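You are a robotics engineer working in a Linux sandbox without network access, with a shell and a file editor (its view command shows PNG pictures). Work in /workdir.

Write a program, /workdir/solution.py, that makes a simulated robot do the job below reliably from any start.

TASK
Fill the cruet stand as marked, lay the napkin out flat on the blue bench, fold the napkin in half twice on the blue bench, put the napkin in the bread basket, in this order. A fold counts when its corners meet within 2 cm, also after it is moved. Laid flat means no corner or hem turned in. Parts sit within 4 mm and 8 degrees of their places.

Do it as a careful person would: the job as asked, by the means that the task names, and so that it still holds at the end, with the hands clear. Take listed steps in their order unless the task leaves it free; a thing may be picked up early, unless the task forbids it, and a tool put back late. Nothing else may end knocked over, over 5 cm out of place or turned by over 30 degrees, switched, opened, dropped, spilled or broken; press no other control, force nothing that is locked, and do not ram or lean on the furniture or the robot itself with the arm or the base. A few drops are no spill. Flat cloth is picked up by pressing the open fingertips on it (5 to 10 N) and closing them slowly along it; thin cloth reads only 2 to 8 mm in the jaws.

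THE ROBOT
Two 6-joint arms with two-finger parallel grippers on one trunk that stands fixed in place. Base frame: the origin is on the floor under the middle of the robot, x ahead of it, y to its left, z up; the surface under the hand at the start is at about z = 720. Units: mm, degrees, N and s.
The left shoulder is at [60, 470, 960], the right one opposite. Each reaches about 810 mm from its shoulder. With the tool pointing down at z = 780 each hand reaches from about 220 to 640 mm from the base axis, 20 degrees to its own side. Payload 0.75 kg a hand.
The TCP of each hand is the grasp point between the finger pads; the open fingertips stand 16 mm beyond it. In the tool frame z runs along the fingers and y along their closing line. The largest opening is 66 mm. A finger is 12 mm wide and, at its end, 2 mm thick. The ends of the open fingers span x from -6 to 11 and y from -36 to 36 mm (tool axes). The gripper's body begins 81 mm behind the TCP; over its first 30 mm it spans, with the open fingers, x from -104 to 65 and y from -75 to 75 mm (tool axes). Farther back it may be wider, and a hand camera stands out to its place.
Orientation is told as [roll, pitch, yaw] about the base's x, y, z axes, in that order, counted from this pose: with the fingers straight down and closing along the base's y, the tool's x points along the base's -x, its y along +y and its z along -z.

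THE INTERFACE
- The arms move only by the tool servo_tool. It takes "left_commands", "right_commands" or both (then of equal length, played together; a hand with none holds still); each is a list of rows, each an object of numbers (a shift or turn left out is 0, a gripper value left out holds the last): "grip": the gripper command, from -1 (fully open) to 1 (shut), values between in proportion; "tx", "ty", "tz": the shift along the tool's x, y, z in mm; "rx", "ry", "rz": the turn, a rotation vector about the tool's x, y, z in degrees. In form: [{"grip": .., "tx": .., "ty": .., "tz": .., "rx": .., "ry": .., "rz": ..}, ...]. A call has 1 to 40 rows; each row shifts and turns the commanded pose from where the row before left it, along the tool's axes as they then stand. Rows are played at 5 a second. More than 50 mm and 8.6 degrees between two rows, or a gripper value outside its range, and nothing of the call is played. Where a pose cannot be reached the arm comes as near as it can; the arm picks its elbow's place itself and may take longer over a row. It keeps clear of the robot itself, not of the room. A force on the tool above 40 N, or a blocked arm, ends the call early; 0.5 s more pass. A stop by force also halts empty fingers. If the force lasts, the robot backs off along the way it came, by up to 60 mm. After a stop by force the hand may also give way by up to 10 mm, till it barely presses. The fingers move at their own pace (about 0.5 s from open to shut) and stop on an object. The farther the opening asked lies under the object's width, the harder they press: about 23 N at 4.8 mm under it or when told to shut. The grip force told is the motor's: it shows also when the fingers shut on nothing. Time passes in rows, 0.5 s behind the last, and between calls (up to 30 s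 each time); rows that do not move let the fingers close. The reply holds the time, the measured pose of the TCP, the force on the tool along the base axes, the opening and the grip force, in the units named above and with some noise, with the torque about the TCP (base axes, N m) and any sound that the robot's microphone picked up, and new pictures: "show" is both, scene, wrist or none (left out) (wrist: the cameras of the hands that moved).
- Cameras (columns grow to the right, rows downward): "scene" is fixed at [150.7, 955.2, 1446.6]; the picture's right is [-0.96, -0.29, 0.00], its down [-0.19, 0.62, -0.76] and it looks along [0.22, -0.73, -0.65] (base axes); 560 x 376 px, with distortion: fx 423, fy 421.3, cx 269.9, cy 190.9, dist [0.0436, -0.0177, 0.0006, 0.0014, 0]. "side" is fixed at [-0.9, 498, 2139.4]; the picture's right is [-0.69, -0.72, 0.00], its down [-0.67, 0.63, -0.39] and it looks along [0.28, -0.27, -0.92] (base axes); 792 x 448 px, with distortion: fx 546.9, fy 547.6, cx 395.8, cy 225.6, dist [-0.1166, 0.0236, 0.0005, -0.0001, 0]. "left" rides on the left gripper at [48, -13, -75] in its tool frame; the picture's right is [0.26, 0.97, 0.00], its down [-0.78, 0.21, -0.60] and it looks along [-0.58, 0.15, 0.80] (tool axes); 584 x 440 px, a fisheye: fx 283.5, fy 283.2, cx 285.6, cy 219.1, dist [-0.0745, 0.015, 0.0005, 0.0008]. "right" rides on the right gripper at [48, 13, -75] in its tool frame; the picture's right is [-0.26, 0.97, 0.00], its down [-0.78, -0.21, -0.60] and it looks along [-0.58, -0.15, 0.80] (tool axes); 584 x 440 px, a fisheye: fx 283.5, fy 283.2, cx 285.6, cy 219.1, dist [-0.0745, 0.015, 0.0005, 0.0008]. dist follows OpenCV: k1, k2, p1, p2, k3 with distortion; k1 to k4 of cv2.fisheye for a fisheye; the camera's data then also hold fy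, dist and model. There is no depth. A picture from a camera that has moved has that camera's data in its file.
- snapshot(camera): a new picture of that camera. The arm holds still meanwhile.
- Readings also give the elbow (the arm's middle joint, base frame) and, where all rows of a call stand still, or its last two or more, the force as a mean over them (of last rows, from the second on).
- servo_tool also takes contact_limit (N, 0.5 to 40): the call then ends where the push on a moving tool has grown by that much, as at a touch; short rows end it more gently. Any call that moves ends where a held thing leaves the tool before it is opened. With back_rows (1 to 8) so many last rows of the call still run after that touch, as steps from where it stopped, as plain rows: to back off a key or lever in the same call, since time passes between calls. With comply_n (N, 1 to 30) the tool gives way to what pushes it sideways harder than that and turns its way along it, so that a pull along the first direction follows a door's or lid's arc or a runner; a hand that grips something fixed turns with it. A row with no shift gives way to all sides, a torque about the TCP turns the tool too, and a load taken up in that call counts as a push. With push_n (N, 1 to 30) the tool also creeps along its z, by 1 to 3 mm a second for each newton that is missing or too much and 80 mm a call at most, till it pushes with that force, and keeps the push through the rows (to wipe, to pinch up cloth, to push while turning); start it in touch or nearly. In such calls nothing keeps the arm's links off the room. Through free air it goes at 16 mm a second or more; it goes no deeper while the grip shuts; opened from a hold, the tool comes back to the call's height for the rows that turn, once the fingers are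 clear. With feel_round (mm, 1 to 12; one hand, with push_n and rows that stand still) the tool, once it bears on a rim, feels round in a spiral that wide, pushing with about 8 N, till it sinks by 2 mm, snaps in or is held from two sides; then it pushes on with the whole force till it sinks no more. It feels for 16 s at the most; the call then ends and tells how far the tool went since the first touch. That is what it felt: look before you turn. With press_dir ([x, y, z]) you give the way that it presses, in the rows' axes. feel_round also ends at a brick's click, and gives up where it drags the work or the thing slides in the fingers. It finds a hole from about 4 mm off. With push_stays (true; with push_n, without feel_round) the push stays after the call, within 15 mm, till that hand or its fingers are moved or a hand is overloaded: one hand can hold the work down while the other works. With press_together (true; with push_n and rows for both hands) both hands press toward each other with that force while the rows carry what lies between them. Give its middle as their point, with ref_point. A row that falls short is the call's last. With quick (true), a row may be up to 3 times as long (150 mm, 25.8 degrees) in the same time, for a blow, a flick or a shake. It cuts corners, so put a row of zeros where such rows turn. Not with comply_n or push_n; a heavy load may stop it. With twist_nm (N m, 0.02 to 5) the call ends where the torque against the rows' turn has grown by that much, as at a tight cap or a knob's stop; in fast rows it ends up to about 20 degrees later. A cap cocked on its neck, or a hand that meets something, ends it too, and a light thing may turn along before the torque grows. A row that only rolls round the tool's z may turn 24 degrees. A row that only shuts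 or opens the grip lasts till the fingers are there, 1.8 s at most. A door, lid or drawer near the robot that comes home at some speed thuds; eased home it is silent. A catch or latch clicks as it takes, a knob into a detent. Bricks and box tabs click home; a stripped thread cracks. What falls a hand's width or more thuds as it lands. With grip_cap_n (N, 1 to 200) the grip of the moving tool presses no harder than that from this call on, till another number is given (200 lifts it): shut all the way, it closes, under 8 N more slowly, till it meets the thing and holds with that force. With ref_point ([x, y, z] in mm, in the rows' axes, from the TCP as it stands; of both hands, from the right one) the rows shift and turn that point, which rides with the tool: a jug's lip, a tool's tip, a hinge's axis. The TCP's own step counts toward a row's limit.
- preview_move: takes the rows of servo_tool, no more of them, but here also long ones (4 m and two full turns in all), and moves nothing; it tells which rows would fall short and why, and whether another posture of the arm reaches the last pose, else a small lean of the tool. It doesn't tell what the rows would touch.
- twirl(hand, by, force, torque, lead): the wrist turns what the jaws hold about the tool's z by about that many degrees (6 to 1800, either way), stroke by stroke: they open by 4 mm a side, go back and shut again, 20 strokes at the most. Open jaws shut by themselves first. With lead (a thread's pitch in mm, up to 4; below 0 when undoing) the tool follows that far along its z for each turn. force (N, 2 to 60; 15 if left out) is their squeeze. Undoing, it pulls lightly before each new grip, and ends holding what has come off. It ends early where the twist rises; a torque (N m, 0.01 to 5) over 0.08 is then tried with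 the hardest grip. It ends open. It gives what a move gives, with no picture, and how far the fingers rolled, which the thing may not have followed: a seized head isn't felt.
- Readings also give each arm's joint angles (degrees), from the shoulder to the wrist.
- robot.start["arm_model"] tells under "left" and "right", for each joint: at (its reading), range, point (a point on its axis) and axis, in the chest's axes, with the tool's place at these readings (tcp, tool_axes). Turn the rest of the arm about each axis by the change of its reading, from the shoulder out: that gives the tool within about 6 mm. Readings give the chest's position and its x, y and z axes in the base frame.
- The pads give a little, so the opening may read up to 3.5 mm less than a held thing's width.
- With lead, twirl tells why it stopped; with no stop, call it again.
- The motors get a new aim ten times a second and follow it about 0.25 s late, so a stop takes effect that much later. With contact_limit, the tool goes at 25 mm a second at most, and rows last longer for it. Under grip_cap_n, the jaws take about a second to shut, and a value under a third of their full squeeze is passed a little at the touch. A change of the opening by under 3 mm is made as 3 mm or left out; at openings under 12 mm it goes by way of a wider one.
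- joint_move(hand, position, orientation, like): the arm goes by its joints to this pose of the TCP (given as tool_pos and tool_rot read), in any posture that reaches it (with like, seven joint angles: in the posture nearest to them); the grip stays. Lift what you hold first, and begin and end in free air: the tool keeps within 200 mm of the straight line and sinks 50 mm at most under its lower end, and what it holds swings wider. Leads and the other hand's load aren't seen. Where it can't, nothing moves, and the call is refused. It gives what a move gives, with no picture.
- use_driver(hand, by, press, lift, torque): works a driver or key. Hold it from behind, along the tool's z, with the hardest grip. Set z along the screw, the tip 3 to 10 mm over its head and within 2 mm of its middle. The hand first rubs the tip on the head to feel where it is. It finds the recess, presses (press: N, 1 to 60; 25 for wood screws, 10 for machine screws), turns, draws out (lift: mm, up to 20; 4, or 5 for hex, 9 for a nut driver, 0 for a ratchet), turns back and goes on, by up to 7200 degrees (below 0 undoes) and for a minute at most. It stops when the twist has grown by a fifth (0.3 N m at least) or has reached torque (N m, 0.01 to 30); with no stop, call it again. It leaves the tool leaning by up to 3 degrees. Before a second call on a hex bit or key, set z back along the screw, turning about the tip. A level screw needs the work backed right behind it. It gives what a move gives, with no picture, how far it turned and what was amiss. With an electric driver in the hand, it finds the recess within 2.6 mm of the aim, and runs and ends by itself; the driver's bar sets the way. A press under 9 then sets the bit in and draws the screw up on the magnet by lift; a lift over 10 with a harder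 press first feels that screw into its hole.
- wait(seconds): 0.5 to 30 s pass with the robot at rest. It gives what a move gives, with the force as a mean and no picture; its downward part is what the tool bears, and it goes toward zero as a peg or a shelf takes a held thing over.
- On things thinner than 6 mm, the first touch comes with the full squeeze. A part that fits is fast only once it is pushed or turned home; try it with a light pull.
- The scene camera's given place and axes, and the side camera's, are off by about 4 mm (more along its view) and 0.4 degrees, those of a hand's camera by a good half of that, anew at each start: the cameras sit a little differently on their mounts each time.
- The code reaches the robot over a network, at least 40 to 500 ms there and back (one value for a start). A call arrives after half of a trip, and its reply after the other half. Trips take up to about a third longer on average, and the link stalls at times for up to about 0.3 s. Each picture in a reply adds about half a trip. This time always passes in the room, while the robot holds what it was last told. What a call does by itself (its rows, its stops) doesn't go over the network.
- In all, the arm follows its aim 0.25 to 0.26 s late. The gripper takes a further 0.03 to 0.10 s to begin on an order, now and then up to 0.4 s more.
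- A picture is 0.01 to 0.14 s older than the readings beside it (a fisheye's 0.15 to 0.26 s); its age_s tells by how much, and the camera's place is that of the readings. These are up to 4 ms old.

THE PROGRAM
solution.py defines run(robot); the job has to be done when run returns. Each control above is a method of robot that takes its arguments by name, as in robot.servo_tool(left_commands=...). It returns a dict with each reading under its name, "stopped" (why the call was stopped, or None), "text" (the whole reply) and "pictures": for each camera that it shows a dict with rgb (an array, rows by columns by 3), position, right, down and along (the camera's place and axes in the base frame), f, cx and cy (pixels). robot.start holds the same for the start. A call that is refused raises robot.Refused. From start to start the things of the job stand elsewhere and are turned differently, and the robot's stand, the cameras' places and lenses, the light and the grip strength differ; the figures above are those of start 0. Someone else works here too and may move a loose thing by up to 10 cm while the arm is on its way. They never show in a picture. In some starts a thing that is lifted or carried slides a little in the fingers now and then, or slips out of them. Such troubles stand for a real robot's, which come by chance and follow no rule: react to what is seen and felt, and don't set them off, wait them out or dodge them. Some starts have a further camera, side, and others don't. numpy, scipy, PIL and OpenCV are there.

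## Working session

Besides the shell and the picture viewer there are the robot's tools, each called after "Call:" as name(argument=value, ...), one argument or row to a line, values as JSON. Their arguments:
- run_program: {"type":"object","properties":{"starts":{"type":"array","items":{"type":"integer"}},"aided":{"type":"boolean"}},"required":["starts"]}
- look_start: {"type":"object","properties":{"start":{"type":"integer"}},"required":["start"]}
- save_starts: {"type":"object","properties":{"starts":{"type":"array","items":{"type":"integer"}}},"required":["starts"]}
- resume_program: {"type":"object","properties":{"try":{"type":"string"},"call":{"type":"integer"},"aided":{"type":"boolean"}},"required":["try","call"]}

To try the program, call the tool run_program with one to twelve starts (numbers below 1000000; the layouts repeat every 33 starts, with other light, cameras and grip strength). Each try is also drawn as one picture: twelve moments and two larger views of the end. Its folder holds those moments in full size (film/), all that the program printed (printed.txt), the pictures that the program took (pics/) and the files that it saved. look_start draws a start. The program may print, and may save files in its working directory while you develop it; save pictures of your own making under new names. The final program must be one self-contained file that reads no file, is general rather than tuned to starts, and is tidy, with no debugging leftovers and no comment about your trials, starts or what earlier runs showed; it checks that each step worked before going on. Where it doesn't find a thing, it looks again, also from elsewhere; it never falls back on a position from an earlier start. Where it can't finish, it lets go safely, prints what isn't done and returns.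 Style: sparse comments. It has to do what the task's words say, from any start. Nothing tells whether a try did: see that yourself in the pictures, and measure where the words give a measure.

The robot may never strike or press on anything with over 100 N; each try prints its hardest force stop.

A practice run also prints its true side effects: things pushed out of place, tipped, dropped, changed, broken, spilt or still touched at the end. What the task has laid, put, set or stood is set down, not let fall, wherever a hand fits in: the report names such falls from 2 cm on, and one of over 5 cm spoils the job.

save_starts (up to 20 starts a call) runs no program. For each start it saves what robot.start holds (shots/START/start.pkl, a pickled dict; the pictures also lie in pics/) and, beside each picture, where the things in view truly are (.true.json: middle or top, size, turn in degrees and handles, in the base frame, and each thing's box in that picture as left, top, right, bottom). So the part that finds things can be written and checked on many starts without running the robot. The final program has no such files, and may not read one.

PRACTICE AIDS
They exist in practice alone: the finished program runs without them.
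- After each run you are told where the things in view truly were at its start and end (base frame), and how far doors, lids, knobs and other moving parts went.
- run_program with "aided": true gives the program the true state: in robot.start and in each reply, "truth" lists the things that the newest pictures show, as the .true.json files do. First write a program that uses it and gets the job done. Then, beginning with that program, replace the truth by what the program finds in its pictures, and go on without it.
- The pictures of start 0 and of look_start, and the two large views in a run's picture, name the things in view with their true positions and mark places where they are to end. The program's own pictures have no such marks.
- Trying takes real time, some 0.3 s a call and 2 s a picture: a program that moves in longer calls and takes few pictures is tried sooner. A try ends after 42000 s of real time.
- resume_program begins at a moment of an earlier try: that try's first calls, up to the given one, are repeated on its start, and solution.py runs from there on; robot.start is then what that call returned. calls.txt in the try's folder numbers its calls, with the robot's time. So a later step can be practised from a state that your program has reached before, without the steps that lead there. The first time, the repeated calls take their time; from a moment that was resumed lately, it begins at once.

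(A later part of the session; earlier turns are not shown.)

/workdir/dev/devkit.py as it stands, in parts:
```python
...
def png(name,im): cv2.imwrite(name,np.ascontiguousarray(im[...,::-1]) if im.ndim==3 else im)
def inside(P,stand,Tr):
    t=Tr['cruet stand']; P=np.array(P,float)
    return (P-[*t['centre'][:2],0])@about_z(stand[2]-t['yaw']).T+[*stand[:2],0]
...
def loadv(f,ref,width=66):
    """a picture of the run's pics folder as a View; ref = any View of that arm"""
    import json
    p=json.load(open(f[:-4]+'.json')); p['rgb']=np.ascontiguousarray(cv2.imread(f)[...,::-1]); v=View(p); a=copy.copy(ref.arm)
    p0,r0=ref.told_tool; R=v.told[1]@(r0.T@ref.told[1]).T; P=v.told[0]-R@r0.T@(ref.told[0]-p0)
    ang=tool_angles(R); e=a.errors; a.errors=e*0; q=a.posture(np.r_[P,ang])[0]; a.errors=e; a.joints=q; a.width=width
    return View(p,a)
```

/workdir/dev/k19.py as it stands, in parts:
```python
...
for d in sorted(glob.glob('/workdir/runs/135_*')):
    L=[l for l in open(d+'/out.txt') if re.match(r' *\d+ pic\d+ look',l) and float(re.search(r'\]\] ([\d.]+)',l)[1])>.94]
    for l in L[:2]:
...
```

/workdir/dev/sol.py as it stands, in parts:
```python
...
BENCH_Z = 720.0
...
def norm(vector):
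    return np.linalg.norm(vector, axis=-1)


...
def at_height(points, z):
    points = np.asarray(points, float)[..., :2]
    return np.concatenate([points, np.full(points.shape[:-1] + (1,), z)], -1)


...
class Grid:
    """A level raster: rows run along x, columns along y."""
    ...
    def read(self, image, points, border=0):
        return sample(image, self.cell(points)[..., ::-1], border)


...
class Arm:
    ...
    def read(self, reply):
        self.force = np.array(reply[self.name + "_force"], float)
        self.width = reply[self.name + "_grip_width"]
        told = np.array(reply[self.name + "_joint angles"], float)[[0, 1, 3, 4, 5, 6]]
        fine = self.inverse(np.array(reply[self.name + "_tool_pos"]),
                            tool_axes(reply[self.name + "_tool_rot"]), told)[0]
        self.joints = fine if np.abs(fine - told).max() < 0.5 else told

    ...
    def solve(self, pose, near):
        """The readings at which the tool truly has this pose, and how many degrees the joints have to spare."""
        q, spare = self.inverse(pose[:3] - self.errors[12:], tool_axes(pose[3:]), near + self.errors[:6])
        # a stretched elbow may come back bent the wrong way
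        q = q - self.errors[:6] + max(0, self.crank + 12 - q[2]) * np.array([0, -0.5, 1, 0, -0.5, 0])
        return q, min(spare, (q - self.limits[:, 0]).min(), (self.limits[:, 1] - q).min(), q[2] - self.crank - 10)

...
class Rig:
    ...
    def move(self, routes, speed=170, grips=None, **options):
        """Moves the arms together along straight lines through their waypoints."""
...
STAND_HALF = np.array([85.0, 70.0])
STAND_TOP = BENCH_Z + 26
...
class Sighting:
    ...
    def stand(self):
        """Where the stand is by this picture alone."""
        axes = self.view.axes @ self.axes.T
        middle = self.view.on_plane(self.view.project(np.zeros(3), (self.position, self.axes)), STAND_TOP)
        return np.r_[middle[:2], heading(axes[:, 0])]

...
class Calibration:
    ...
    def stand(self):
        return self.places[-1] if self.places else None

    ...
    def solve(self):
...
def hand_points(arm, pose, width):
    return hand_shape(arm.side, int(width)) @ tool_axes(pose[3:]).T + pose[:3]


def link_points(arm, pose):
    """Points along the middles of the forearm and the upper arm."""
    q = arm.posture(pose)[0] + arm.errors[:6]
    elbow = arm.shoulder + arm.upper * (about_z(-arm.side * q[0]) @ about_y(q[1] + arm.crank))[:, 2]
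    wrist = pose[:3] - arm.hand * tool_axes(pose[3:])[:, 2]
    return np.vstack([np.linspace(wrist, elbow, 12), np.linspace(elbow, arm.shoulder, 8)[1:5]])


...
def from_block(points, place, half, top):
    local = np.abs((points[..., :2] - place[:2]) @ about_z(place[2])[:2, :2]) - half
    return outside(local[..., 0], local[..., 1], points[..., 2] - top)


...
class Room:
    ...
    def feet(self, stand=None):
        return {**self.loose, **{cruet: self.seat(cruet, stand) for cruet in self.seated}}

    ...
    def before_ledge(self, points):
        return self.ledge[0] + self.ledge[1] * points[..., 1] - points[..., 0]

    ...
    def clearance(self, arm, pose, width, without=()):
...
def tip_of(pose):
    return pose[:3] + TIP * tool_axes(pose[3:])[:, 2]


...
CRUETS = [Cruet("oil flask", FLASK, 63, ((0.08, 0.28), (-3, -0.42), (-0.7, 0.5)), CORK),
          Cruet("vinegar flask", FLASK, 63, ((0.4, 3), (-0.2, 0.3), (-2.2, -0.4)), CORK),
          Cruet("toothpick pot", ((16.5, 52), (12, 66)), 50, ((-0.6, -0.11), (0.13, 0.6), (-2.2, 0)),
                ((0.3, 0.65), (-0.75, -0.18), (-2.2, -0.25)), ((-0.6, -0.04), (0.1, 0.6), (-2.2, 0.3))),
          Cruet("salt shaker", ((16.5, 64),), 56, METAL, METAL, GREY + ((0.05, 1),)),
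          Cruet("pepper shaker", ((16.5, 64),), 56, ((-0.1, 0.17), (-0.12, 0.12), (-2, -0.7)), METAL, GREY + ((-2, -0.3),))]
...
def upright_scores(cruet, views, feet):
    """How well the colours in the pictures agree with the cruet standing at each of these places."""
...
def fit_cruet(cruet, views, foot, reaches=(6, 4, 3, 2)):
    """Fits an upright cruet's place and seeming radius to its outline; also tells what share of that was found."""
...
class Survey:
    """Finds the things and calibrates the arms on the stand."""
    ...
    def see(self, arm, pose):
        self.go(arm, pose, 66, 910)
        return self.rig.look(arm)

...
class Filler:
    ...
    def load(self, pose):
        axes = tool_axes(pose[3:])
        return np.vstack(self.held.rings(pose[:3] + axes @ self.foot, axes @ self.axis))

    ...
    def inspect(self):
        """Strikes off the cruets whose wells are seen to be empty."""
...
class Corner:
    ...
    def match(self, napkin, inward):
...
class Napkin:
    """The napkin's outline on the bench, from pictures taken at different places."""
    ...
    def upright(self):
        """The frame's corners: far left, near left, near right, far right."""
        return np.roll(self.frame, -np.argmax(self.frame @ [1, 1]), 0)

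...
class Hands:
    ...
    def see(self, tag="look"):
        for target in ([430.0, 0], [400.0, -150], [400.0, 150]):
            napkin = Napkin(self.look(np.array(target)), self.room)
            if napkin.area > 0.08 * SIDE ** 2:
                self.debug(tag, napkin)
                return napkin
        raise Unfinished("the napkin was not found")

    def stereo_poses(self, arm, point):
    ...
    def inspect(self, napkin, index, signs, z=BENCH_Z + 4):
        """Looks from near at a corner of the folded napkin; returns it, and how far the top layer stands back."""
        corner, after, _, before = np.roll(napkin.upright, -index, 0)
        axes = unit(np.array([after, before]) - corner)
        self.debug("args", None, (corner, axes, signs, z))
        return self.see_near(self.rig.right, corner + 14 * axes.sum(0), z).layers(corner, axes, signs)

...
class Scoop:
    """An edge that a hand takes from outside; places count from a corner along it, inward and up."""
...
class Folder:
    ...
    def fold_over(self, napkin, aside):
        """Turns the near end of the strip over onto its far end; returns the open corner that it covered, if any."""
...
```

View /workdir/dev/o.png

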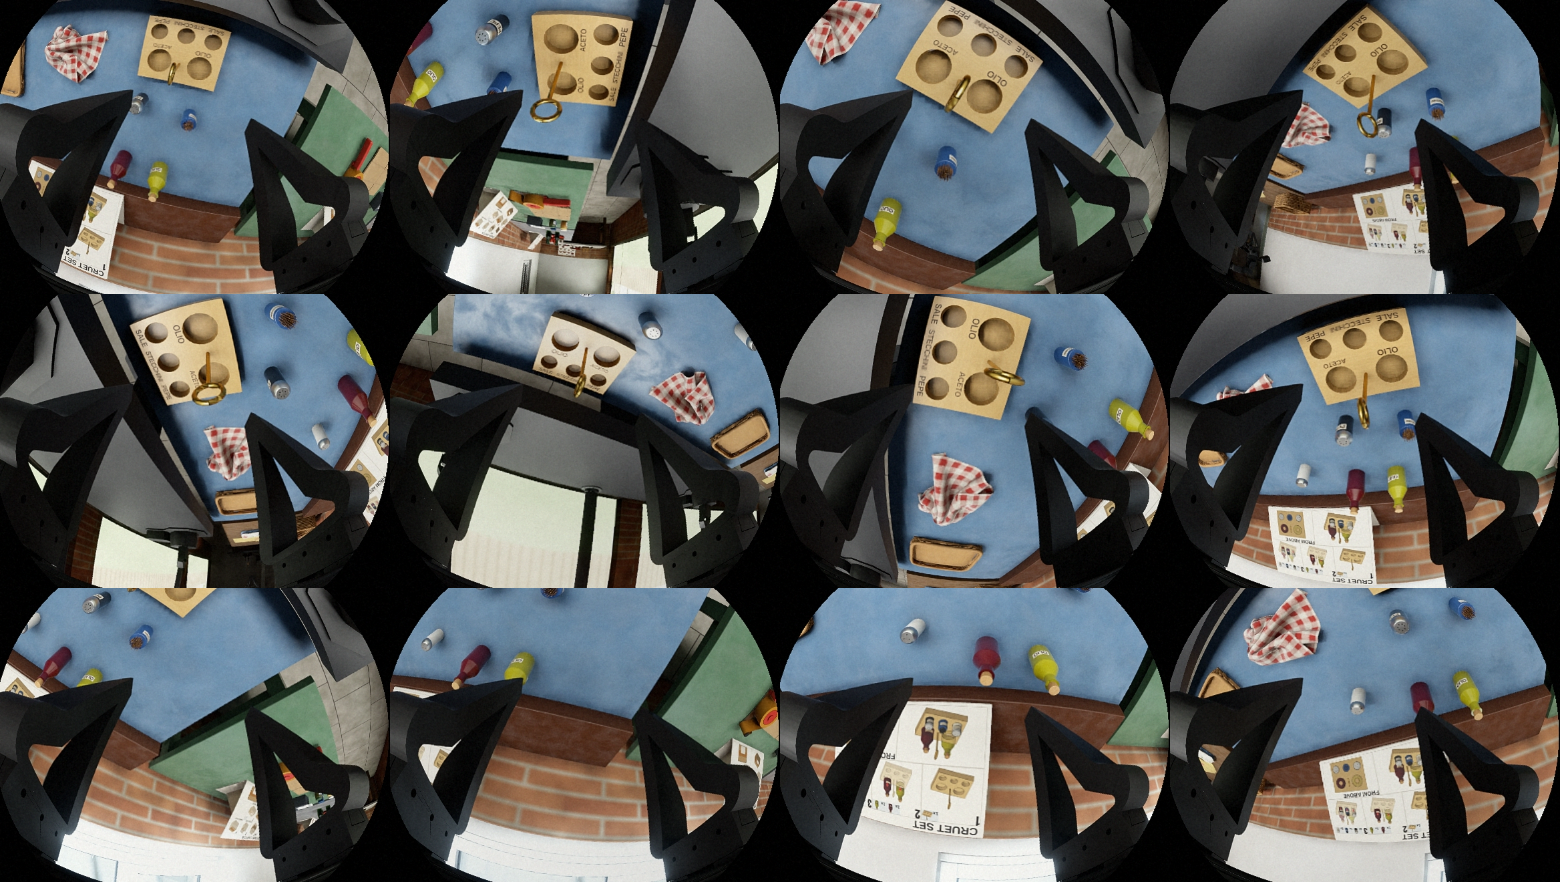

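```bash
cd /workdir/dev; grep -n -A28 "^class View" parts/10_base.py | cut -d- -f2-; cat ../runs/136_start50/pics/005_left.json | tr -d ' \n' | cut -c1-600; echo; grep -l "json" *.py | head; head -8 ../runs/136_start50/calls.txt | cut -c1-200; ls ../runs/136_start50/*.pkl; grep -n "DECK_EDGE" parts/30_room.py | head -2
```

```text
90:class View:
    """A picture with its camera's pose; a hand's picture follows that arm's calibration."""

    def __init__(self, picture, arm=None):
        self.rgb = np.asarray(picture["rgb"])
        self.focal = np.array([picture["f"], picture.get("fy", picture["f"])], float)
        self.middle = np.array([picture["cx"], picture["cy"]], float)
        self.dist = np.array(picture.get("dist", np.zeros(5)), float)
        self.fisheye = picture.get("model") == "fisheye"
        axes = np.array([picture["right"], picture["down"], picture["along"]], float).T
        self.told = np.array(picture["position"], float), Rotation.from_matrix(axes).as_matrix()
        self.arm = arm
        self.position, self.axes = self.told
        if arm:
            self.joints, self.width = arm.joints.copy(), arm.width
            self.told_tool = arm.forward(self.joints)
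            self.update()

    def pose_with(self, errors):
        p0, r0 = self.told_tool
        p1, r1 = self.arm.frame(self.joints, errors)
        return (p1 + r1 @ (r0.T @ (self.told[0] - p0) + errors[6:9]),
                r1 @ turn(errors[9:12]) @ r0.T @ self.told[1])

    def update(self):
        if self.arm:
            self.position, self.axes = self.pose_with(self.arm.errors)
            self.tool = self.arm.frame(self.joints)
        return self
{"position":[240.7,310.5,1137.1],"right":[-0.2585,0.966,0.0003],"down":[0.7792,0.2084,0.5911],"along":[0.571,0.1531,-0.8066],"f":283.5,"cx":285.6,"cy":219.1,"fy":283.2,"dist":[-0.0745,0.015,0.0005,0.0008],"model":"fisheye","age_s":0.189}

common.py
devkit.py
1 2.8 s servo_tool
2 5.5 s servo_tool
3 6.7 s wait
4 6.9 s snapshot
5 10.9 s servo_tool
6 12.1 s wait
7 12.3 s snapshot
8 15.2 s servo_tool
../runs/136_start50/ck_92.7_begun.pkl
7:DECK_EDGE, DECK_TOP = 181.0, 838.0
62:    return outside(points[..., 0] - DECK_EDGE, points[..., 2] - DECK_TOP, DECK_TOP - 52 - points[..., 2])
```

```bash
cd /workdir/dev; grep -n -B3 -A10 json devkit.py | cut -c1-220 | head -50
```

```text
249-import sys
250-def loadv(f,ref,width=66):
251-    """a picture of the run's pics folder as a View; ref = any View of that arm"""
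252:    import json
253:    p=json.load(open(f[:-4]+'.json')); p['rgb']=np.ascontiguousarray(cv2.imread(f)[...,::-1]); v=View(p); a=copy.copy(ref.arm)
254-    p0,r0=ref.told_tool; R=v.told[1]@(r0.T@ref.told[1]).T; P=v.told[0]-R@r0.T@(ref.told[0]-p0)
255-    ang=tool_angles(R); e=a.errors; a.errors=e*0; q=a.posture(np.r_[P,ang])[0]; a.errors=e; a.joints=q; a.width=width
256-    return View(p,a)
```

```bash
cd /workdir/dev; cat > k20.py <<'EOF'
from devkit import *
def first_views(d):
    ck=pickle.load(open(glob.glob(d+'/ck_*_begun.pkl')[0],'rb')); ref=[s.view for s,_ in ck['cal'].sightings if s.view.arm.name=='left'][0]
    end=min(int(f.split('/')[-1].split('_')[0]) for f in glob.glob(d+'/pics/*_scene.png') if '000_' not in f)
    V=[loadv(f,ref) for f in sorted(glob.glob(d+'/pics/*_left.png')) if 0<int(f.split('/')[-1].split('_')[0])<end]
    return ck,V
if __name__=='__main__':
  for d in sorted(sum((glob.glob('/workdir/runs/%s*'%r) for r in sys.argv[1:]),[])):
    ck,V=first_views(d); room=ck['room']; feet=at_height(Grid((170,room.stand[1]-470),(800,room.stand[1]+470),5).points,BENCH_Z); out=[]
    for c in CRUETS:
        t=at_height(inside(ck['ref'][1][c.name]['centre'],*ck['ref']),BENCH_Z); s=upright_scores(c,V,feet)
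        s*=((room.before_ledge(feet)>c.radius-8)&(feet[...,0]>room.front)&(from_block(feet,room.stand,STAND_HALF,STAND_TOP)>c.radius-8))
        near=norm(feet-t)<25; r=[]
        for m in (near,~near):
            cell=np.unravel_index(np.argmax(s*m),s.shape); r+=[s[cell],fit_cruet(c,sorted(V,key=lambda v:norm(v.position-feet[cell]))[:7],feet[cell])[1],feet[cell][0]]
        out.append(c.name[:3]+' %.2f/%.2f@%d vs %.2f/%.2f@%d'%tuple(r))
    print(d[-11:],' | '.join(out[2:]))
EOF
python3 k20.py 136 135 120 102
```

```text
Traceback (most recent call last):
  File "/workdir/dev/k20.py", line 9, in <module>
    ck,V=first_views(d); room=ck['room']; feet=at_height(Grid((170,room.stand[1]-470),(800,room.stand[1]+470),5).points,BENCH_Z); out=[]
         ~~~~~~~~~~~^^^
  File "/workdir/dev/k20.py", line 4, in first_views
    end=min(int(f.split('/')[-1].split('_')[0]) for f in glob.glob(d+'/pics/*_scene.png') if '000_' not in f)
ValueError: min() iterable argument is empty
```

```bash
cd /workdir/dev; ls ../runs/136_start47/pics | grep png | head -30 | tr '\n' ' '; ls ../runs/136_start47/pics | wc -l; sed -i "s|    end=min.*|    t=float(glob.glob(d+'/ck_*_begun.pkl')[0].split('_')[-2]); end=max(int(l.split()[0]) for l in open(d+'/calls.txt') if l[0].isdigit() and float(l.split()[1])<t)|; s|    ck,V=first_views(d); room|    ck,V=first_views(d)\n    if len(V)<8: continue\n    room|" k20.py; python3 k20.py 136 135 120
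```

```text
000_left.png 000_right.png 000_scene.png 000_side.png 005_left.png 009_left.png 012_left.png 016_left.png 020_left.png 023_left.png 027_left.png 030_left.png 035_right.png 039_right.png 042_right.png 046_right.png 049_right.png 053_right.png 058_left.png 061_left.png 065_left.png 068_left.png 072_left.png 075_right.png 078_side.png 079_scene.png 085_left.png 090_left.png 095_left.png 1004_left.png 470
120_start34 too 0.53/0.89@420 vs 0.09/0.51@445 | sal 0.85/0.92@555 vs 0.38/0.42@195 | pep 0.62/0.85@435 vs 0.28/0.46@195
120_start36 too 0.64/0.83@455 vs 0.11/0.35@445 | sal 0.61/0.87@345 vs 0.25/0.38@255 | pep 0.58/0.88@530 vs 0.10/0.47@485
120_start37 too 0.51/0.88@295 vs 0.07/0.37@280 | sal 0.93/0.96@570 vs 0.37/0.45@280 | pep 0.61/0.87@475 vs 0.20/0.46@195
120_start40 too 0.37/0.82@560 vs 0.15/0.81@555 | sal 0.76/0.87@650 vs 0.54/0.48@190 | pep 0.70/0.88@435 vs 0.26/0.46@195
120_start43 too 0.79/0.85@525 vs 0.05/0.46@545 | sal 0.86/0.93@395 vs 0.46/0.66@395 | pep 0.53/0.68@650 vs 0.43/0.27@195
120_start45 too 0.32/0.72@310 vs 0.05/0.37@290 | sal 0.93/0.94@600 vs 0.32/0.42@195 | pep 0.80/0.94@475 vs 0.32/0.35@185
135_start35 too 0.33/0.65@660 vs 0.23/0.41@670 | sal 0.77/0.91@415 vs 0.41/0.32@200 | pep 0.60/0.94@630 vs 0.27/0.41@190
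135_start38 too 0.46/0.84@640 vs 0.10/0.45@670 | sal 0.60/0.83@460 vs 0.28/0.22@245 | pep 0.77/0.96@565 vs 0.09/0.31@580
135_start41 too 0.76/0.87@485 vs 0.10/0.36@485 | sal 0.75/0.94@500 vs 0.33/0.38@245 | pep 0.67/0.88@550 vs 0.18/0.78@525
135_start44 too 0.54/0.86@370 vs 0.08/0.49@395 | sal 0.85/0.97@645 vs 0.38/0.42@205 | pep 0.88/0.97@550 vs 0.21/0.44@195
135_start46 too 0.59/0.85@440 vs 0.10/0.44@185 | sal 0.79/0.92@405 vs 0.45/0.87@555 | pep 0.42/0.86@560 vs 0.15/0.42@195
135_start60 too 0.47/0.85@460 vs 0.07/0.44@500 | sal 0.67/0.79@310 vs 0.39/0.45@410 | pep 0.74/0.90@535 vs 0.12/0.39@200
136_start47 too 0.72/0.96@555 vs 0.08/0.40@575 | sal 0.87/0.81@595 vs 0.30/0.27@240 | pep 0.55/0.87@445 vs 0.10/0.63@490
136_start48 too 0.49/0.90@590 vs 0.13/0.89@575 | sal 0.85/0.96@605 vs 0.36/0.56@430 | pep 0.62/0.89@550 vs 0.13/0.24@525
136_start49 too 0.73/0.93@395 vs 0.10/0.50@415 | sal 0.91/0.91@490 vs 0.24/0.64@380 | pep 0.35/0.81@315 vs 0.13/0.39@195
136_start50 too 0.55/0.82@425 vs 0.12/0.45@190 | sal 0.81/0.88@550 vs 0.33/0.43@185 | pep 0.42/0.87@415 vs 0.23/0.45@185
136_start51 too 0.44/0.77@385 vs 0.06/0.20@365 | sal 0.69/0.81@440 vs 0.37/0.81@510 | pep 0.46/0.81@510 vs 0.24/0.43@185
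136_start52 too 0.41/0.87@610 vs 0.09/0.84@590 | sal 0.88/0.91@645 vs 0.35/0.42@435 | pep 0.48/0.82@485 vs 0.16/0.37@200
```

```bash
cd /workdir/runs; grep -A42 "pic32 fold1" 136_start47/out.txt | grep -v -E "RESULT|layers|near" | cut -c1-260; echo; grep -B22 -A2 "fold1 \[" 136_start49/out.txt | grep -v near | cut -c1-200; echo;  grep -A7 "arched" 136_start51/out.txt | cut -c1-420
```

```text
1083 pic32 fold1 [[568, -82, 5], [559, -76, 1], [229, -63, 8], [234, -60, 6]] 0.49 top 26 gaps [11, 6]
   seen 0.490 [343. 157. 332. 162.]  [ 5.  4.  0. 14.] [12.  6.] [16, 11, 15, 13] [154. 156.]
OFF right 1094.2 [ 597.6 -150.4  839.3    0.   -13.5   38.8] [ 0.  -1.5 17.4  0.1  0.   0.1] 13 right joints allow a turn about the tool's z of: [180.0, -160.0]
JUDGE [[6.6, 5.5], [1.3, 4.1], [3.5, 0.0]] 8.6
corner [ 0.  -5.5]
1109 pic35 arched [[562, -84, 5], [555, -77, 1], [250, -67, 8], [253, -62, 6]] 0.47 top 28 gaps [10, 6]
mouth [-22.1  -3.5 -12.1] 14.884709321587902 13.205012903227987
[-0.2, 1.4, 6.5] [-0.1, 1.2, 5.3] [-0.1, 1.5, 3.5] [0.4, 1.3, 1.2] [0.8, 0.7, 0.3] [-0.3, 0.6, -0.5] [-0.1, 0.7, 2.1] [0.4, -0.2, 1.3] [1.7, -3.1, 0.6] 1120 under [[562, -84, 5], [555, -77, 1], [254, -46, 9], [257, -57, 12]] 0.46 top 28 gaps [10, 11]
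OFF right 1122.9 [255.8 -57.  745.9  52.    0.   -2.9] [-10.3  -0.5  -2.4  -1.1   0.3   2. ] -35 right joints allow a turn about the tool's z of: [120.0, -90.0]
1122 slid [[565, -83, 5], [558, -77, 1], [247, -51, 14], [251, -54, 12]] 0.47 top 25 gaps [10, 5]
OFF right 1126.9 [258.8 -57.1 745.9  52.    0.   -2.9] [10.7  0.   8.1  0.7 -0.  -2.1] -34 right joints allow a turn about the tool's z of: [130.0, -90.0]
clamp 1.5 [32.5 23.2  6.7]
1129 pic36 clamped [[565, -83, 5], [558, -77, 1], [270, -54, 10], [267, -51, 17]] 0.47 top 25 gaps [10, 8]
corner [17. 27.]
under 0.0
1132 lifted [[565, -83, 5], [558, -77, 1], [279, -56, 49], [283, -45, 54]] 0.46 top 54 gaps [10, 12]
corner [ 4. 17.]
[-0.5, 0.2, 2.2] [-0.2, 1.1, 4.2] [0.2, 1.4, 2.9] [0.3, 1.0, 2.4] [0.8, 0.5, 1.8] [-0.3, 0.7, 2.4] [-0.8, 0.2, 2.1] 1146 under [[565, -83, 5], [558, -77, 1], [264, -51, 15], [258, -44, 23]] 0.47 top 30 gaps [10, 12]
clamp 8.4 [24.5 10.1  0.7]
1150 pic37 clamped [[565, -83, 5], [558, -77, 1], [264, -51, 15], [258, -44, 23]] 0.47 top 23 gaps [10, 12]
lag 12 -2.280138079324079
lag 5 -3.555999559663919
lag -2 -2.465798811301715
lag -9 -3.452840246542543
lag -16 -0.3724996139824803
under 0.0
1156 lifted [[557, -85, 5], [551, -78, 1], [289, -54, 72], [334, 12, 15]] 0.43 top 87 gaps [10, 98]
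left -10.081750929203931
1171 pic38 over [[546, -83, 5], [543, -76, 1], [540, -58, 36], [474, 76, 15]] 0.25 top 51 gaps [8, 40, 39]
corner [-3.5 -6. ]
corner [ 18.5 -19.5]
tips [array([ 1. , -0.6,  1.2]), array([ 1.1, -0.2, -1.6])]
1174 pic39 laid [[546, -84, 5], [543, -76, 1], [534, -59, 28], [478, 78, 15]] 0.26 top 42 gaps [9, 36, 33]
1181 pic40 laid [[545, -82, 10], [542, -77, 1], [535, -60, 13], [478, 78, 15]] 0.26 top 25 gaps [10, 24, 21]
1198 pic41 fold2 [[546, -84, 7], [542, -77, 1], [555, -63, 12], [477, 78, 15]] 0.27 top 25 gaps [10, 23, 22]
   seen 0.269 [161. 195. 165. 168.]  [ 1.  9. 17.  1.] [11.  6.] [16, 11, 38, 16] 

span 278.0 [1.8, 2.1]
 604 pic4 look [[314, -147, 1], [634, -143, 2], [644, 183, 1], [320, 184, 1]] 0.94 top 13 shear -1.8 322 329
   seen 0.956 [315. 334. 316. 327.] -1.1 [5. 9. 2. 3.] [ 7. 10.] [12, 14, 16, 13] 
smooth 1.0 20 1
lags [array([1.3, 2.4]), array([1.3, 0.2])]
lags [array([0.8, 2. ]), array([ 0.4, -0. ])]
 624 pic5 look [[323, -140, 1], [654, -142, 2], [660, 181, 1], [340, 192, 1]] 0.96 top 10 shear -0.8 325 328
   seen 0.984 [328. 329. 323. 331.] -1.1 [ 6. 10.  2.  2.] [8. 8.] [12, 14, 12, 12] 
curl [339.4 190.4] -0.1
curl [655.4 181.6] -0.7
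curl [ 323.7 -137.6] 1.3
curl [ 642.7 -146.4] 5.9
midline [-2.7  1.8] [1.  1.2]
fold (array([410.,  60.]), 0, array([0., 1.]), 60) [(87, 0), (87, 0)]
off 0 [-3.7 -1.6] off 0 [4.2 4. ] off 0 [-1.1  0.2] off 0 [-2.8 -3.7] off 0 [1.  1.7] off 0 [2.5 1.4] pinch [2.2, 1.8]
off 30 [-4.1  5.5] off 30 [-0.1  1.3] overhangs [-1.3 -1.2]
 704 pinched [[351, -140, 1], [649, -139, 2], [640, 191, 1], [374, 195, 1]] 0.85 top 32 shear -1.0 282 333
[2.2, 1.8]
 723 pic10 fold1 [[246, -79, 1], [268, -107, 2], [598, -72, 1], [583, -75, 2]] 0.51 top 16 gaps [36, 15]
   seen 0.504 [340. 162. 318. 174.]  [15.  9.  2.  2.] [11. 10.] [16, 16, 9, 13] [175. 169.]
RESULT fold1 36 False the first fold is crooked

 891 pic16 arched [[564, -70, 1], [259, -76, 1], [252, -82, 2], [553, -81, 1]] 0.47 top 21 gaps [9, 15]
mouth [19.1 -2.7  4.1] 52.066338808295924 10.936118538379166
[-0.2, -0.6, -0.2] [0.2, 0.8, 1.2] [-0.8, 0.5, 1.3] [-0.3, -1.6, -0.4] [-0.3, 0.1, 0.2] [-1.6, 0.2, 0.5] [-0.8, -0.9, -0.1] [-0.7, 0.5, 1.8] [0.0, 0.4, 4.2]  906 under [[564, -70, 1], [262, -76, 3], [254, -82, 4], [553, -81, 1]] 0.47 top 26 gaps [10, 15]
 911 slid [[564, -70, 1], [245, -71, 7], [236, -77, 9], [553, -81, 1]] 0.49 top 21 gaps [10, 15]
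STOP left 916.0 stopped in row 5 (left hand): the force on the tool passed its limit at 46 N (the readings [-1.9  4.7  1.2] [ -6.8 -29.7 -16.3]
mishap an arm was stopped on its way: stopped in row 5 (left hand): the force on the tool passed its limit at 46 N (the readings are from after the stop) (hand on the other arm); the commanded pose is now the measured one
OFF right 923.3 [ 400.  -110.   764.     0.     0.     0.5] [-7.8 22.2 21.9  3.9 -0.8  1.4] 27 right joints allow a turn about the tool's z of: [120.0, -220.0] / stops so far: 1, the hardest at 46 N
 930 pic17 look [[564, -70, 1], [238, -72, 1], [230, -75, 1], [553, -81, 1]] 0.49 top 21 gaps [8, 15]
--
1550 pic39 arched [[253, -77, 0], [559, -77, 1], [567, -80, 5], [259, -80, 1]] 0.5 top 19 gaps [9, 6]
mouth [22.2 15.5  3.1] 51.21868777701514 4.075351345899472
[-0.4, 0.1, 0.3] [0.6, 0.9, 1.5] [1.3, 0.9, 2.5] [1.1, 0.1, 0.6] [0.6, 0.1, 1.0] [1.0, -1.0, 0.2] [2.6, -3.0, 0.1] [0.8, -1.5, 1.2] [1.7, -2.2, 2.1] 1568 under [[259, -81, 0], [559, -77, 1], [567, -80, 5], [262, -81, 1]] 0.5 top 18 gaps [9, 3]
1573 slid [[236, -77, 0], [556, -80, 1], [565, -83, 5], [236, -78, 4]] 0.49 top 15 gaps [10, 4]
clamp 1.5 [25.1 24.4  2.2]
1582 pic40 clamped [[228, -76, 1], [553, -83, 1], [562, -85, 5], [236, -79, 17]] 0.5 top 17 gaps [10, 18]
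corner [-2.   6.5]
under 0.71900826446281
--
1644 pic44 arched [[255, -84, 1], [552, -83, 1], [561, -86, 5], [262, -89, 5]] 0.48 top 19 gaps [10, 9]
mouth [24.2 15.   0.6] 54.16822830914487 5.35000593698377
[-1.2, 0.4, 0.4] [-1.1, -0.0, 1.2] [-1.0, -0.2, 0.2] [-0.8, -3.9, 0.3] [-0.8, -0.7, 0.3] [-1.2, -0.1, 0.3] [-0.8, -0.4, 1.6] [1.9, -2.2, 1.4] [3.3, -6.4, 1.1] 1668 under [[268, -86, 0], [552, -83, 1], [561, -86, 4], [270, -86, 12]] 0.48 top 19 gaps [9, 12]
OFF right 1673.5 [255.5 -65.6 743.4  52.    0.   -1. ] [ 8.9 -5.2 -1.3 -0.3 -0.3 -1.2] -30 right joints allow a turn about the tool's z of: [40.0, 0.0] / stops so far: 1, the hardest at 46 N
1673 slid [[242, -90, 0], [551, -84, 1], [560, -87, 5], [240, -87, 11]] 0.49 top 15 gaps [10, 11]
STOP left 1678.0 stopped in row 6 (left hand): the force on the tool passed its limit at 45 N (the readings [-2.5  4.3  1.8] [-12.1 -32.6 -16.6]
mishap an arm was stopped on its way: stopped in row 6 (left hand): the force on the tool passed its limit at 45 N (the readings are from after the stop) (hand on the other arm); the commanded pose is now the measured one
OFF left 1682.4 [ 380.  520. 1080.    0.    0.    0.] [-1.3 -3.1 -8.6  0.1  0.5 -0.2] 34 left joints allow a turn about the tool's z of: [160.0, -180.0] / stops so far: 2, the hardest at 46 N
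```

```bash
cd /workdir/dev; cat > k21.py <<'EOF'
"""wrist pictures of the ridge pinch: last open, and shut"""
from devkit import *
import re,json
def ridges(runs):
    for d in sorted(sum((glob.glob('/workdir/runs/%s*'%r) for r in runs),[])):
        if not os.path.exists(d+'/look00.pkl'): continue
        refs={v.arm.name:v for v in pickle.load(open(d+'/look00.pkl','rb'))['views']}
        times={int(l.split()[0]):float(l.split()[1]) for l in open(d+'/calls.txt') if l[0].isdigit()}
        pics=sorted((int(f.split('/')[-1].split('_')[0]),f) for f in glob.glob(d+'/pics/*.png') if 'left' in f[-9:] or 'right' in f[-10:])
        L=open(d+'/out.txt').read().split('\n')
        for i,l in enumerate(L):
            if re.match(r' *\d+ pic\d+ look',l): t=int(l.split()[0]); look=l
            if 'overhangs' in l:
                n=' '.join(L[i-3:i+1]).count('off ')
                fs=[f for k,f in pics if k and times[k]>t and json.load(open(f[:-4]+'.json'))['position'][2]<850][:n]
                nxt=[x for x in L[i:i+6] if 'fold1 [' in x]
                yield d[-11:]+':%d'%t,[loadv(f,refs['left' if 'left' in f[-9:] else 'right'],66 if k<n-2 else 2) for k,f in enumerate(fs)],l.split('overhangs')[1],nxt[0].split('gaps')[1] if nxt else '-',look
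if __name__=='__main__':
    rows=[]
    for name,V,oh,gaps,look in ridges(sys.argv[1:]):
        im=np.hstack([cv2.resize((255*(v.rgb/255.)**.7).astype(np.uint8)[60:400,60:524],(300,220)) for v in V[-4:]]); cv2.putText(im,name+oh+gaps,(2,14),0,.55,(255,255,0),2); rows.append(im)
    png('o.png',np.vstack(rows))
EOF
python3 k21.py 136_start47 136_start49
```

```text
Traceback (most recent call last):
  File "/workdir/dev/k21.py", line 20, in <module>
    for name,V,oh,gaps,look in ridges(sys.argv[1:]):
                               ~~~~~~^^^^^^^^^^^^^^
  File "/workdir/dev/k21.py", line 15, in ridges
    fs=[f for k,f in pics if k and times[k]>t and json.load(open(f[:-4]+'.json'))['position'][2]<850][:n]
                                   ~~~~~^^^
KeyError: 1131
```

View /workdir/dev/o.png

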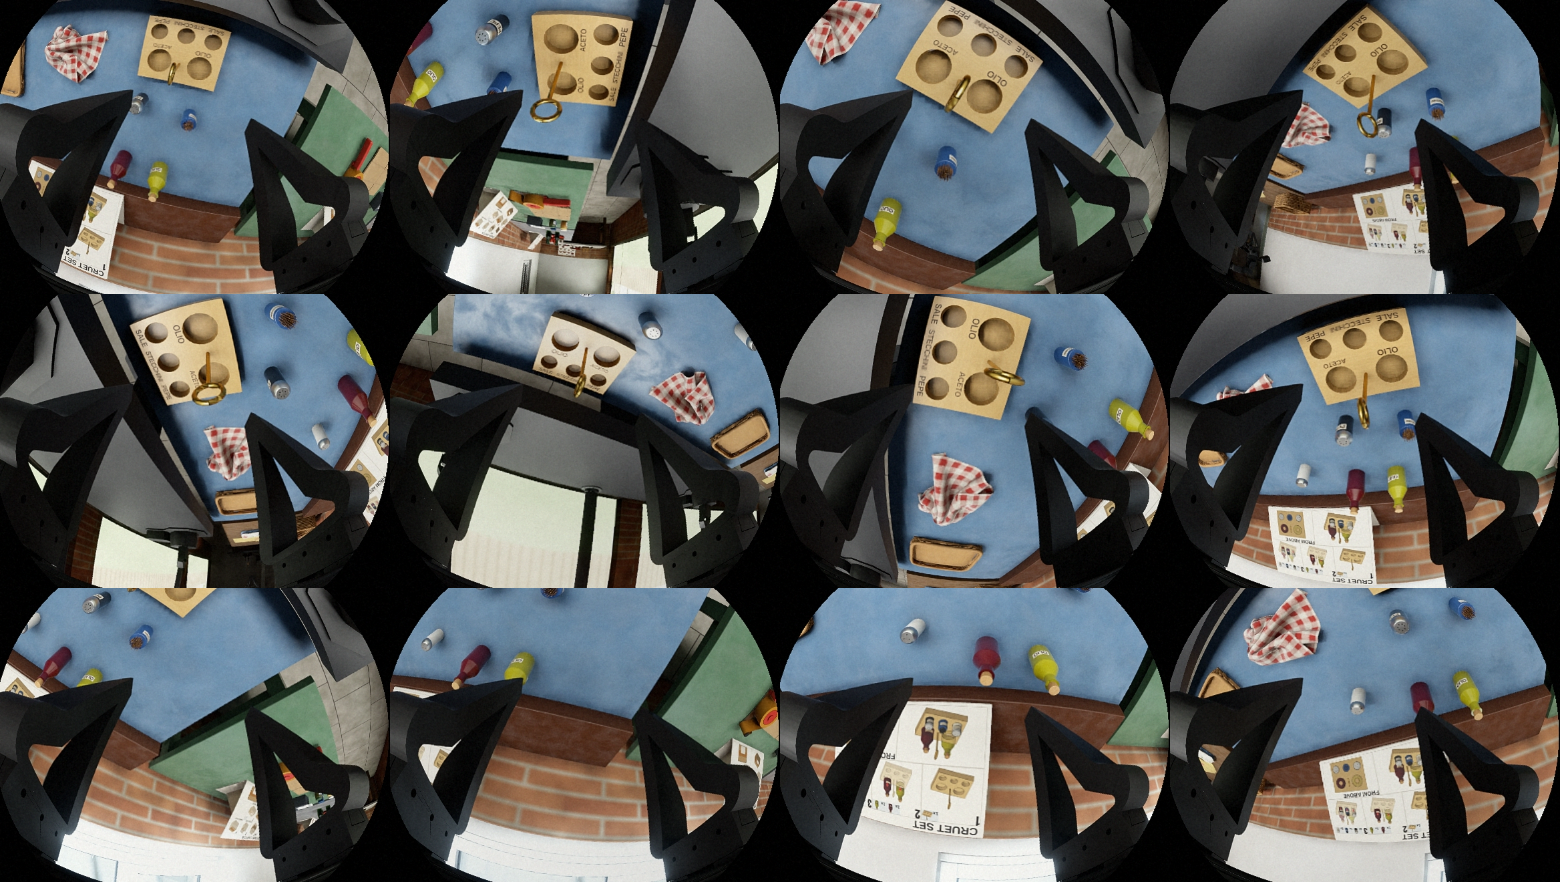

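```bash
cd /workdir/dev; sed -i 's/times\[k\]>t/times.get(k,0)>t/' k21.py; rm o.png; python3 k21.py 136_start47 136_start49
```

```text
(no output)
```

View /workdir/dev/o.png

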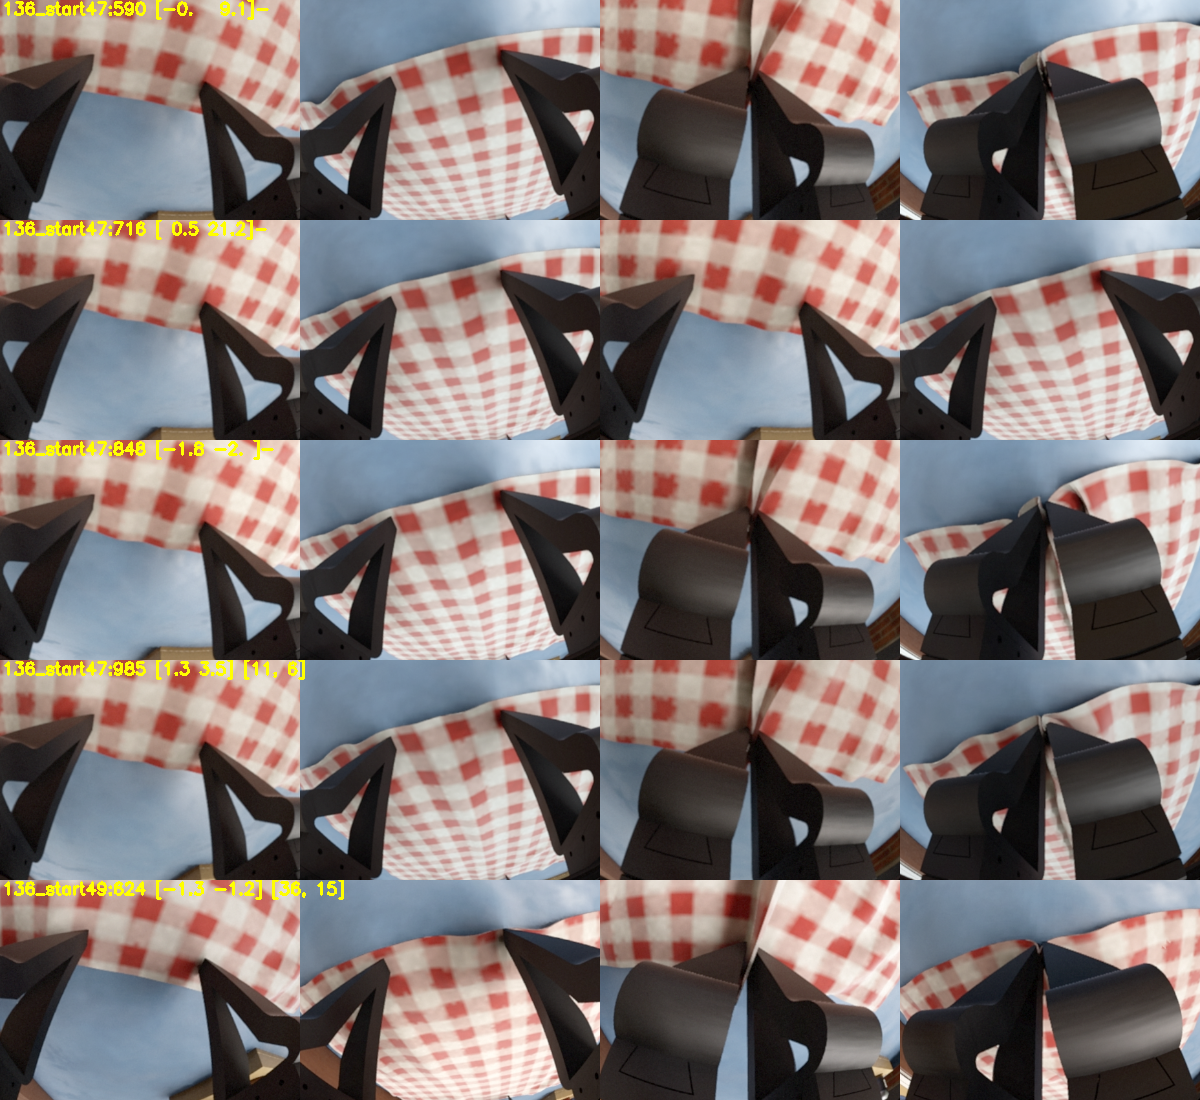

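```bash
cd /workdir/dev; cat k10.py | cut -c1-260; echo ----; cat k7.py | cut -c1-260; python3 -c "
from devkit import *
ck=pickle.load(open(glob.glob('/workdir/runs/136_start47/ck_*fold1*.pkl')[0],'rb')); print(ck['arms'][1].limits)"; grep -n -A12 "def between_hands" parts/30_room.py; sed -n 1,30p parts/30_room.py
```

```text
from k7 import *
import time
for name,a,b in cases():
    g,H,K,W=mock(a); N=Napkin(a['views'],a['room']); t=time.time()
    with contextlib.redirect_stdout(io.StringIO()): m=N.midline(HEM,14)
    print(name,round(a['room'].ledge[0]),a['room'].basket.round(),a['room'].stand.round(),end=' ')
    p=H.plan_fold(m+[DRIFT,0],66,H.first_places()); print('      ',p is not None,round(time.time()-t,1))
----
from g22 import *
import sol
def mock(b):
    g=Rig.__new__(Rig); g.arms=[copy.copy(v.arm) for v in b['views']]; g.left,g.right=g.arms; room=b['room']; W={}
    def play(paths,grips=None,pressing=False,**k):
        import inspect; who=[f.function for f in inspect.stack(0)[1:6] if f.function not in('move','travel','together','jaws')][0]
        n=len(next(iter(paths.values())))
        for i in range(n):
            for a,p in paths.items():
                a.goal=np.array(p[i]); a.joints,sp=a.solve(a.goal,a.joints)
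                if grips and a in grips: a.grip=float(np.broadcast_to(grips[a],n)[i]); a.width=max(33*(1-a.grip),2)
                if i%3==0 or i==n-1: W[who]=np.minimum(W.get(who,999),[sp,room.clearance(a,a.goal,a.width),between_hands(g.arms,[x.goal for x in g.arms],30)])
    g.play=play; g.look=lambda a:None; g.settle=lambda *a:None
    S=Survey.__new__(Survey); S.rig=g; S.room=room; H=Hands(g,S); K=Folder(H); K.debug=H.debug=lambda *a:None
    H.touch_down=lambda poses,f=0:(g.move({a:[p] for a,p in poses.items()}),poses)[1]
    Scoop.find_corner=lambda *a:np.zeros(2); Scoop.edge=lambda *a:np.zeros((3,3)); sol.mouth=lambda e:(50,4)
    return g,H,K,W
if __name__=='__main__':
  seen=set()
  for name,a,b in cases():
    key=round(b['room'].ledge[0]/25)
    if key in seen or '25:5' in name: continue
    seen.add(key)
    for ok in (True,False):
        g,H,K,W=mock(b); K.has_all=lambda s:ok; N=Napkin(b['views'],b['room'])
        with contextlib.redirect_stdout(io.StringIO()):
            for k in (2,3):
                for p in H.stereo_poses(g.right,N.upright[k]): H.survey.see(g.right,p)
            K.fold_over(N)
        print(name,round(b['room'].ledge[0]),N.upright[2:,0].round(),{k:v.round().astype(int).tolist() for k,v in W.items() if ok or k in('withdraw','give_back')})
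[[-175.  175.]
 [-104.   70.]
 [   2.  178.]
 [-175.  175.]
 [-105.  126.]
 [-175.  175.]]
140:def between_hands(arms, poses, width):
141-    clouds = [(hand_points(arm, pose, width), link_points(arm, pose)) for arm, pose in zip(arms, poses)]
142-    return min(cKDTree(a).query(b)[0].min() - 30 * (i + j) - 4
143-               for (i, a), (j, b) in itertools.product(enumerate(clouds[0]), enumerate(clouds[1])))
144-
145-
146-def tip_of(pose):
147-    return pose[:3] + TIP * tool_axes(pose[3:])[:, 2]
148-
149-
150-def tipped(tip, axes, yaw):
151-    """The pose with the fingertips at a point, its yaw near the given one."""
152-    angles = tool_angles(axes)


# ---------------------------------------------------------------- clearance

TIP = 16.0
TOUCH_Z = BENCH_Z + 3
DECK_EDGE, DECK_TOP = 181.0, 838.0
PEDESTAL_RADIUS, PEDESTAL_TOP = 105.0, 920.0
BASKET_HALF, BASKET_FLOOR, BASKET_RIM = 125.0, BENCH_Z + 6, BENCH_Z + 30


def box_surface(x, y, z, step):
    axes = [np.linspace(a, b, int(abs(b - a) / step) + 2) for a, b in (x, y, z)]
    points = np.stack(np.meshgrid(*axes, indexing="ij"), -1)
    inner = np.zeros(points.shape[:3], bool)
    inner[1:-1, 1:-1, 1:-1] = True
    return points[~inner]


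@functools.lru_cache(None)
def hand_shape(side, width):
    """Points on the gripper in the tool frame."""
    parts = [box_surface((-28, 25), (-75, 75), (-97, -72), 14),
             box_surface((25, 65), (-26 * side, 0), (-92, -68), 14),
             box_surface((-117, -40), (-28, 28), (-137, -93), 16),
             box_surface((-40, 25), (-25, 25), (-225, -97), 20)]
    for sign, z in itertools.product((1, -1), np.linspace(-72, TIP, 12)):
        low, high, thick = (np.interp(z, (-72, -50, -25, 0, TIP), values)
                            for values in ((-28, -24, -17, -8, -6), (28, 28, 20, 13, 11), (24, 22, 15, 8, 3)))
        parts.append([[x, sign * (width / 2 + y), z] for x in np.linspace(low, high, 4) for y in (0, thick)])
```

```bash
cd /workdir/dev; cat > k22.py <<'EOF'
from devkit import *
import sol,re,io,inspect
def gap2(arms):
    clouds=[(hand_points(a,a.goal,round(a.width)),link_points(a,a.goal)) for a in arms]
    return min(cKDTree(a).query(b)[0].min()-30*(i+j) for (i,a),(j,b) in itertools.product(enumerate(clouds[0]),enumerate(clouds[1])))
def mock(ck,trace=None):
    g=Rig.__new__(Rig); g.arms=[copy.copy(a) for a in ck['arms']]; g.left,g.right=g.arms; room=ck['room']; W={}
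    def play(paths,grips=None,pressing=False,**k):
        f=[f for f in inspect.stack(0)[1:7] if f.function not in('move','travel','together','jaws','work_jaws','<lambda>')][0]; who=f.function; w=999
        n=len(next(iter(paths.values())))
        for i in range(n):
            for a,p in paths.items():
                a.goal=np.array(p[i]); a.joints,sp=a.solve(a.goal,a.joints)
                if grips and a in grips: a.grip=float(np.broadcast_to(grips[a],n)[i]); a.width=max(33*(1-a.grip),2)
                if trace or i%3==0 or i==n-1: w=np.minimum(w,[sp,abs(a.joints[4]),room.clearance(a,a.goal,a.width),gap2(g.arms)])
        W[who]=np.minimum(W.get(who,999),w)
        if trace and who in trace: print(who,f.lineno,[a.name[0] for a in paths],w.round(),[a.joints[3:].round() for a in g.arms],tip_of(g.right.goal).round(),file=sys.stderr)
    g.play=play; g.look=lambda a:None; g.settle=lambda *a:None
    S=Survey.__new__(Survey); S.rig=g; S.room=room; H=Hands(g,S); K=Folder(H); K.debug=H.debug=lambda *a:None
    H.touch_down=lambda poses,f=0:(g.move({a:[p] for a,p in poses.items()}),poses)[1]
    Scoop.find_corner=lambda *a:np.zeros(2); Scoop.edge=lambda *a:np.zeros((3,3)); sol.mouth=lambda e:(52,4); K.has_all=lambda s:True
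    return g,H,K,W
def strips(runs,tag='fold1'):
    for d in sorted(sum((glob.glob('/workdir/runs/%s*'%r) for r in runs),[])):
        for f in sorted(glob.glob(d+'/ck_*_%s.*.pkl'%tag)):
            k=int(f.split('.')[-2]); ck=pickle.load(open(f,'rb')); lk=pickle.load(open(d+'/look%02d.pkl'%k,'rb'))
            yield d[-2:]+':%d'%k,ck,Napkin(lk['views'],ck['room'])
if __name__=='__main__':
  for name,ck,N in strips(sys.argv[1:2]):
    if name!=sys.argv[2]: continue
    g,H,K,W=mock(ck,('take_hems','take_end','unload','clamp'))
    with contextlib.redirect_stdout(io.StringIO()):
        for k in (2,3):
            for p in H.stereo_poses(g.right,N.upright[k]): H.survey.see(g.right,p)
        K.fold_over(N,0)
    print(name,round(ck['room'].ledge[0]),N.upright[2:,0].round(),{k:v.round().astype(int).tolist() for k,v in W.items()})
EOF
python3 k22.py 136_start51 51:13; grep -h "fold1 \[" ../runs/136_start51/out.txt; grep -h -B1 arched ../runs/136_start51/out.txt | grep corner
```

```text
51:13 710 [232. 574.] {'go': [4, 68, 34, 59], 'take_end': [26, 23, 4, 77], 'take_hems': [24, 17, 3, 1], 'slide_in': [29, 38, 2, 6], 'unload': [24, 17, 27, 2], 'clamp': [28, 39, -6, 70], 'take_crease': [36, 20, 16, 96], 'tauten': [31, 35, 6, 120], 'fold_over': [8, 38, 12, 140], 'let_go': [6, 48, 14, 124], 'withdraw': [15, 49, 86, 175]}
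 853 pic13 fold1 [[570, -64, 5], [238, -72, 1], [233, -78, 1], [560, -78, 3]] 0.5 top 21 gaps [7, 17]
1515 pic36 fold1 [[231, -72, 1], [562, -76, 1], [570, -78, 4], [238, -75, 3]] 0.5 top 14 gaps [8, 7]
1605 pic41 fold1 [[228, -77, 1], [553, -83, 1], [562, -85, 5], [234, -83, 1]] 0.5 top 14 gaps [10, 8]
corner [ 3.5 -0.5]
corner [  2.5 -19.5]
corner [  1.  -19.5]take_end 2838 ['r', 'l'] [ 26.  23.  23. 119.] [array([ 58.,  23., -83.]), array([101.,  29., -95.])] [ 272. -107.  785.]
take_hems 2756 ['r', 'l'] [32. 19. 14. 51.] [array([ 66.,  19., -89.]), array([119.,  42., -72.])] [ 272. -100.  745.]
take_hems 2758 ['r', 'l'] [26. 17.  9. 38.] [array([ 72.,  17., -93.]), array([120.,  43., -74.])] [ 272. -104.  737.]
take_hems 2760 ['l'] [24. 17. 23. 42.] [array([ 74.,  17., -96.]), array([120.,  43., -74.])] [ 272. -104.  737.]
take_hems 2762 ['l'] [24. 17. 27. 40.] [array([ 71.,  18., -94.]), array([120.,  43., -74.])] [ 272. -104.  737.]
take_hems 2771 ['l'] [24. 17. 27. 10.] [array([ 73.,  17., -95.]), array([119.,  38., -66.])] [288. -50. 729.]
take_hems 2774 ['r'] [29. 38.  3.  4.] [array([ 73.,  17., -95.]), array([127.,  39., -72.])] [257. -50. 730.]
unload 2198 ['l'] [24. 17. 27.  2.] [array([ 72.,  17., -94.]), array([127.,  39., -72.])] [257. -50. 730.]
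take_hems 2777 ['l'] [26. 17. 23.  1.] [array([ 72.,  20., -97.]), array([127.,  39., -72.])] [257. -50. 730.]
clamp 2746 ['r'] [30. 39.  5. 70.] [array([ 72.,  20., -97.]), array([126.,  39., -71.])] [260. -50. 730.]
clamp 2747 ['r'] [28. 40. -6. 76.] [array([ 72.,  20., -97.]), array([127.,  41., -74.])] [260. -59. 719.]
take_hems 2783 ['r'] [31. 37.  6. 72.] [array([ 72.,  20., -97.]), array([118.,  37., -64.])] [272. -59. 765.]
take_end 2842 ['r'] [31. 38.  4. 77.] [array([ 72.,  20., -97.]), array([127.,  40., -72.])] [258. -59. 730.]
clamp 2746 ['l'] [31. 39. 10. 98.] [array([131.,  39., -74.]), array([127.,  40., -72.])] [258. -59. 730.]
clamp 2747 ['l'] [ 29.  39.  -6. 101.] [array([132.,  42., -78.]), array([127.,  40., -72.])] [258. -59. 730.]
```

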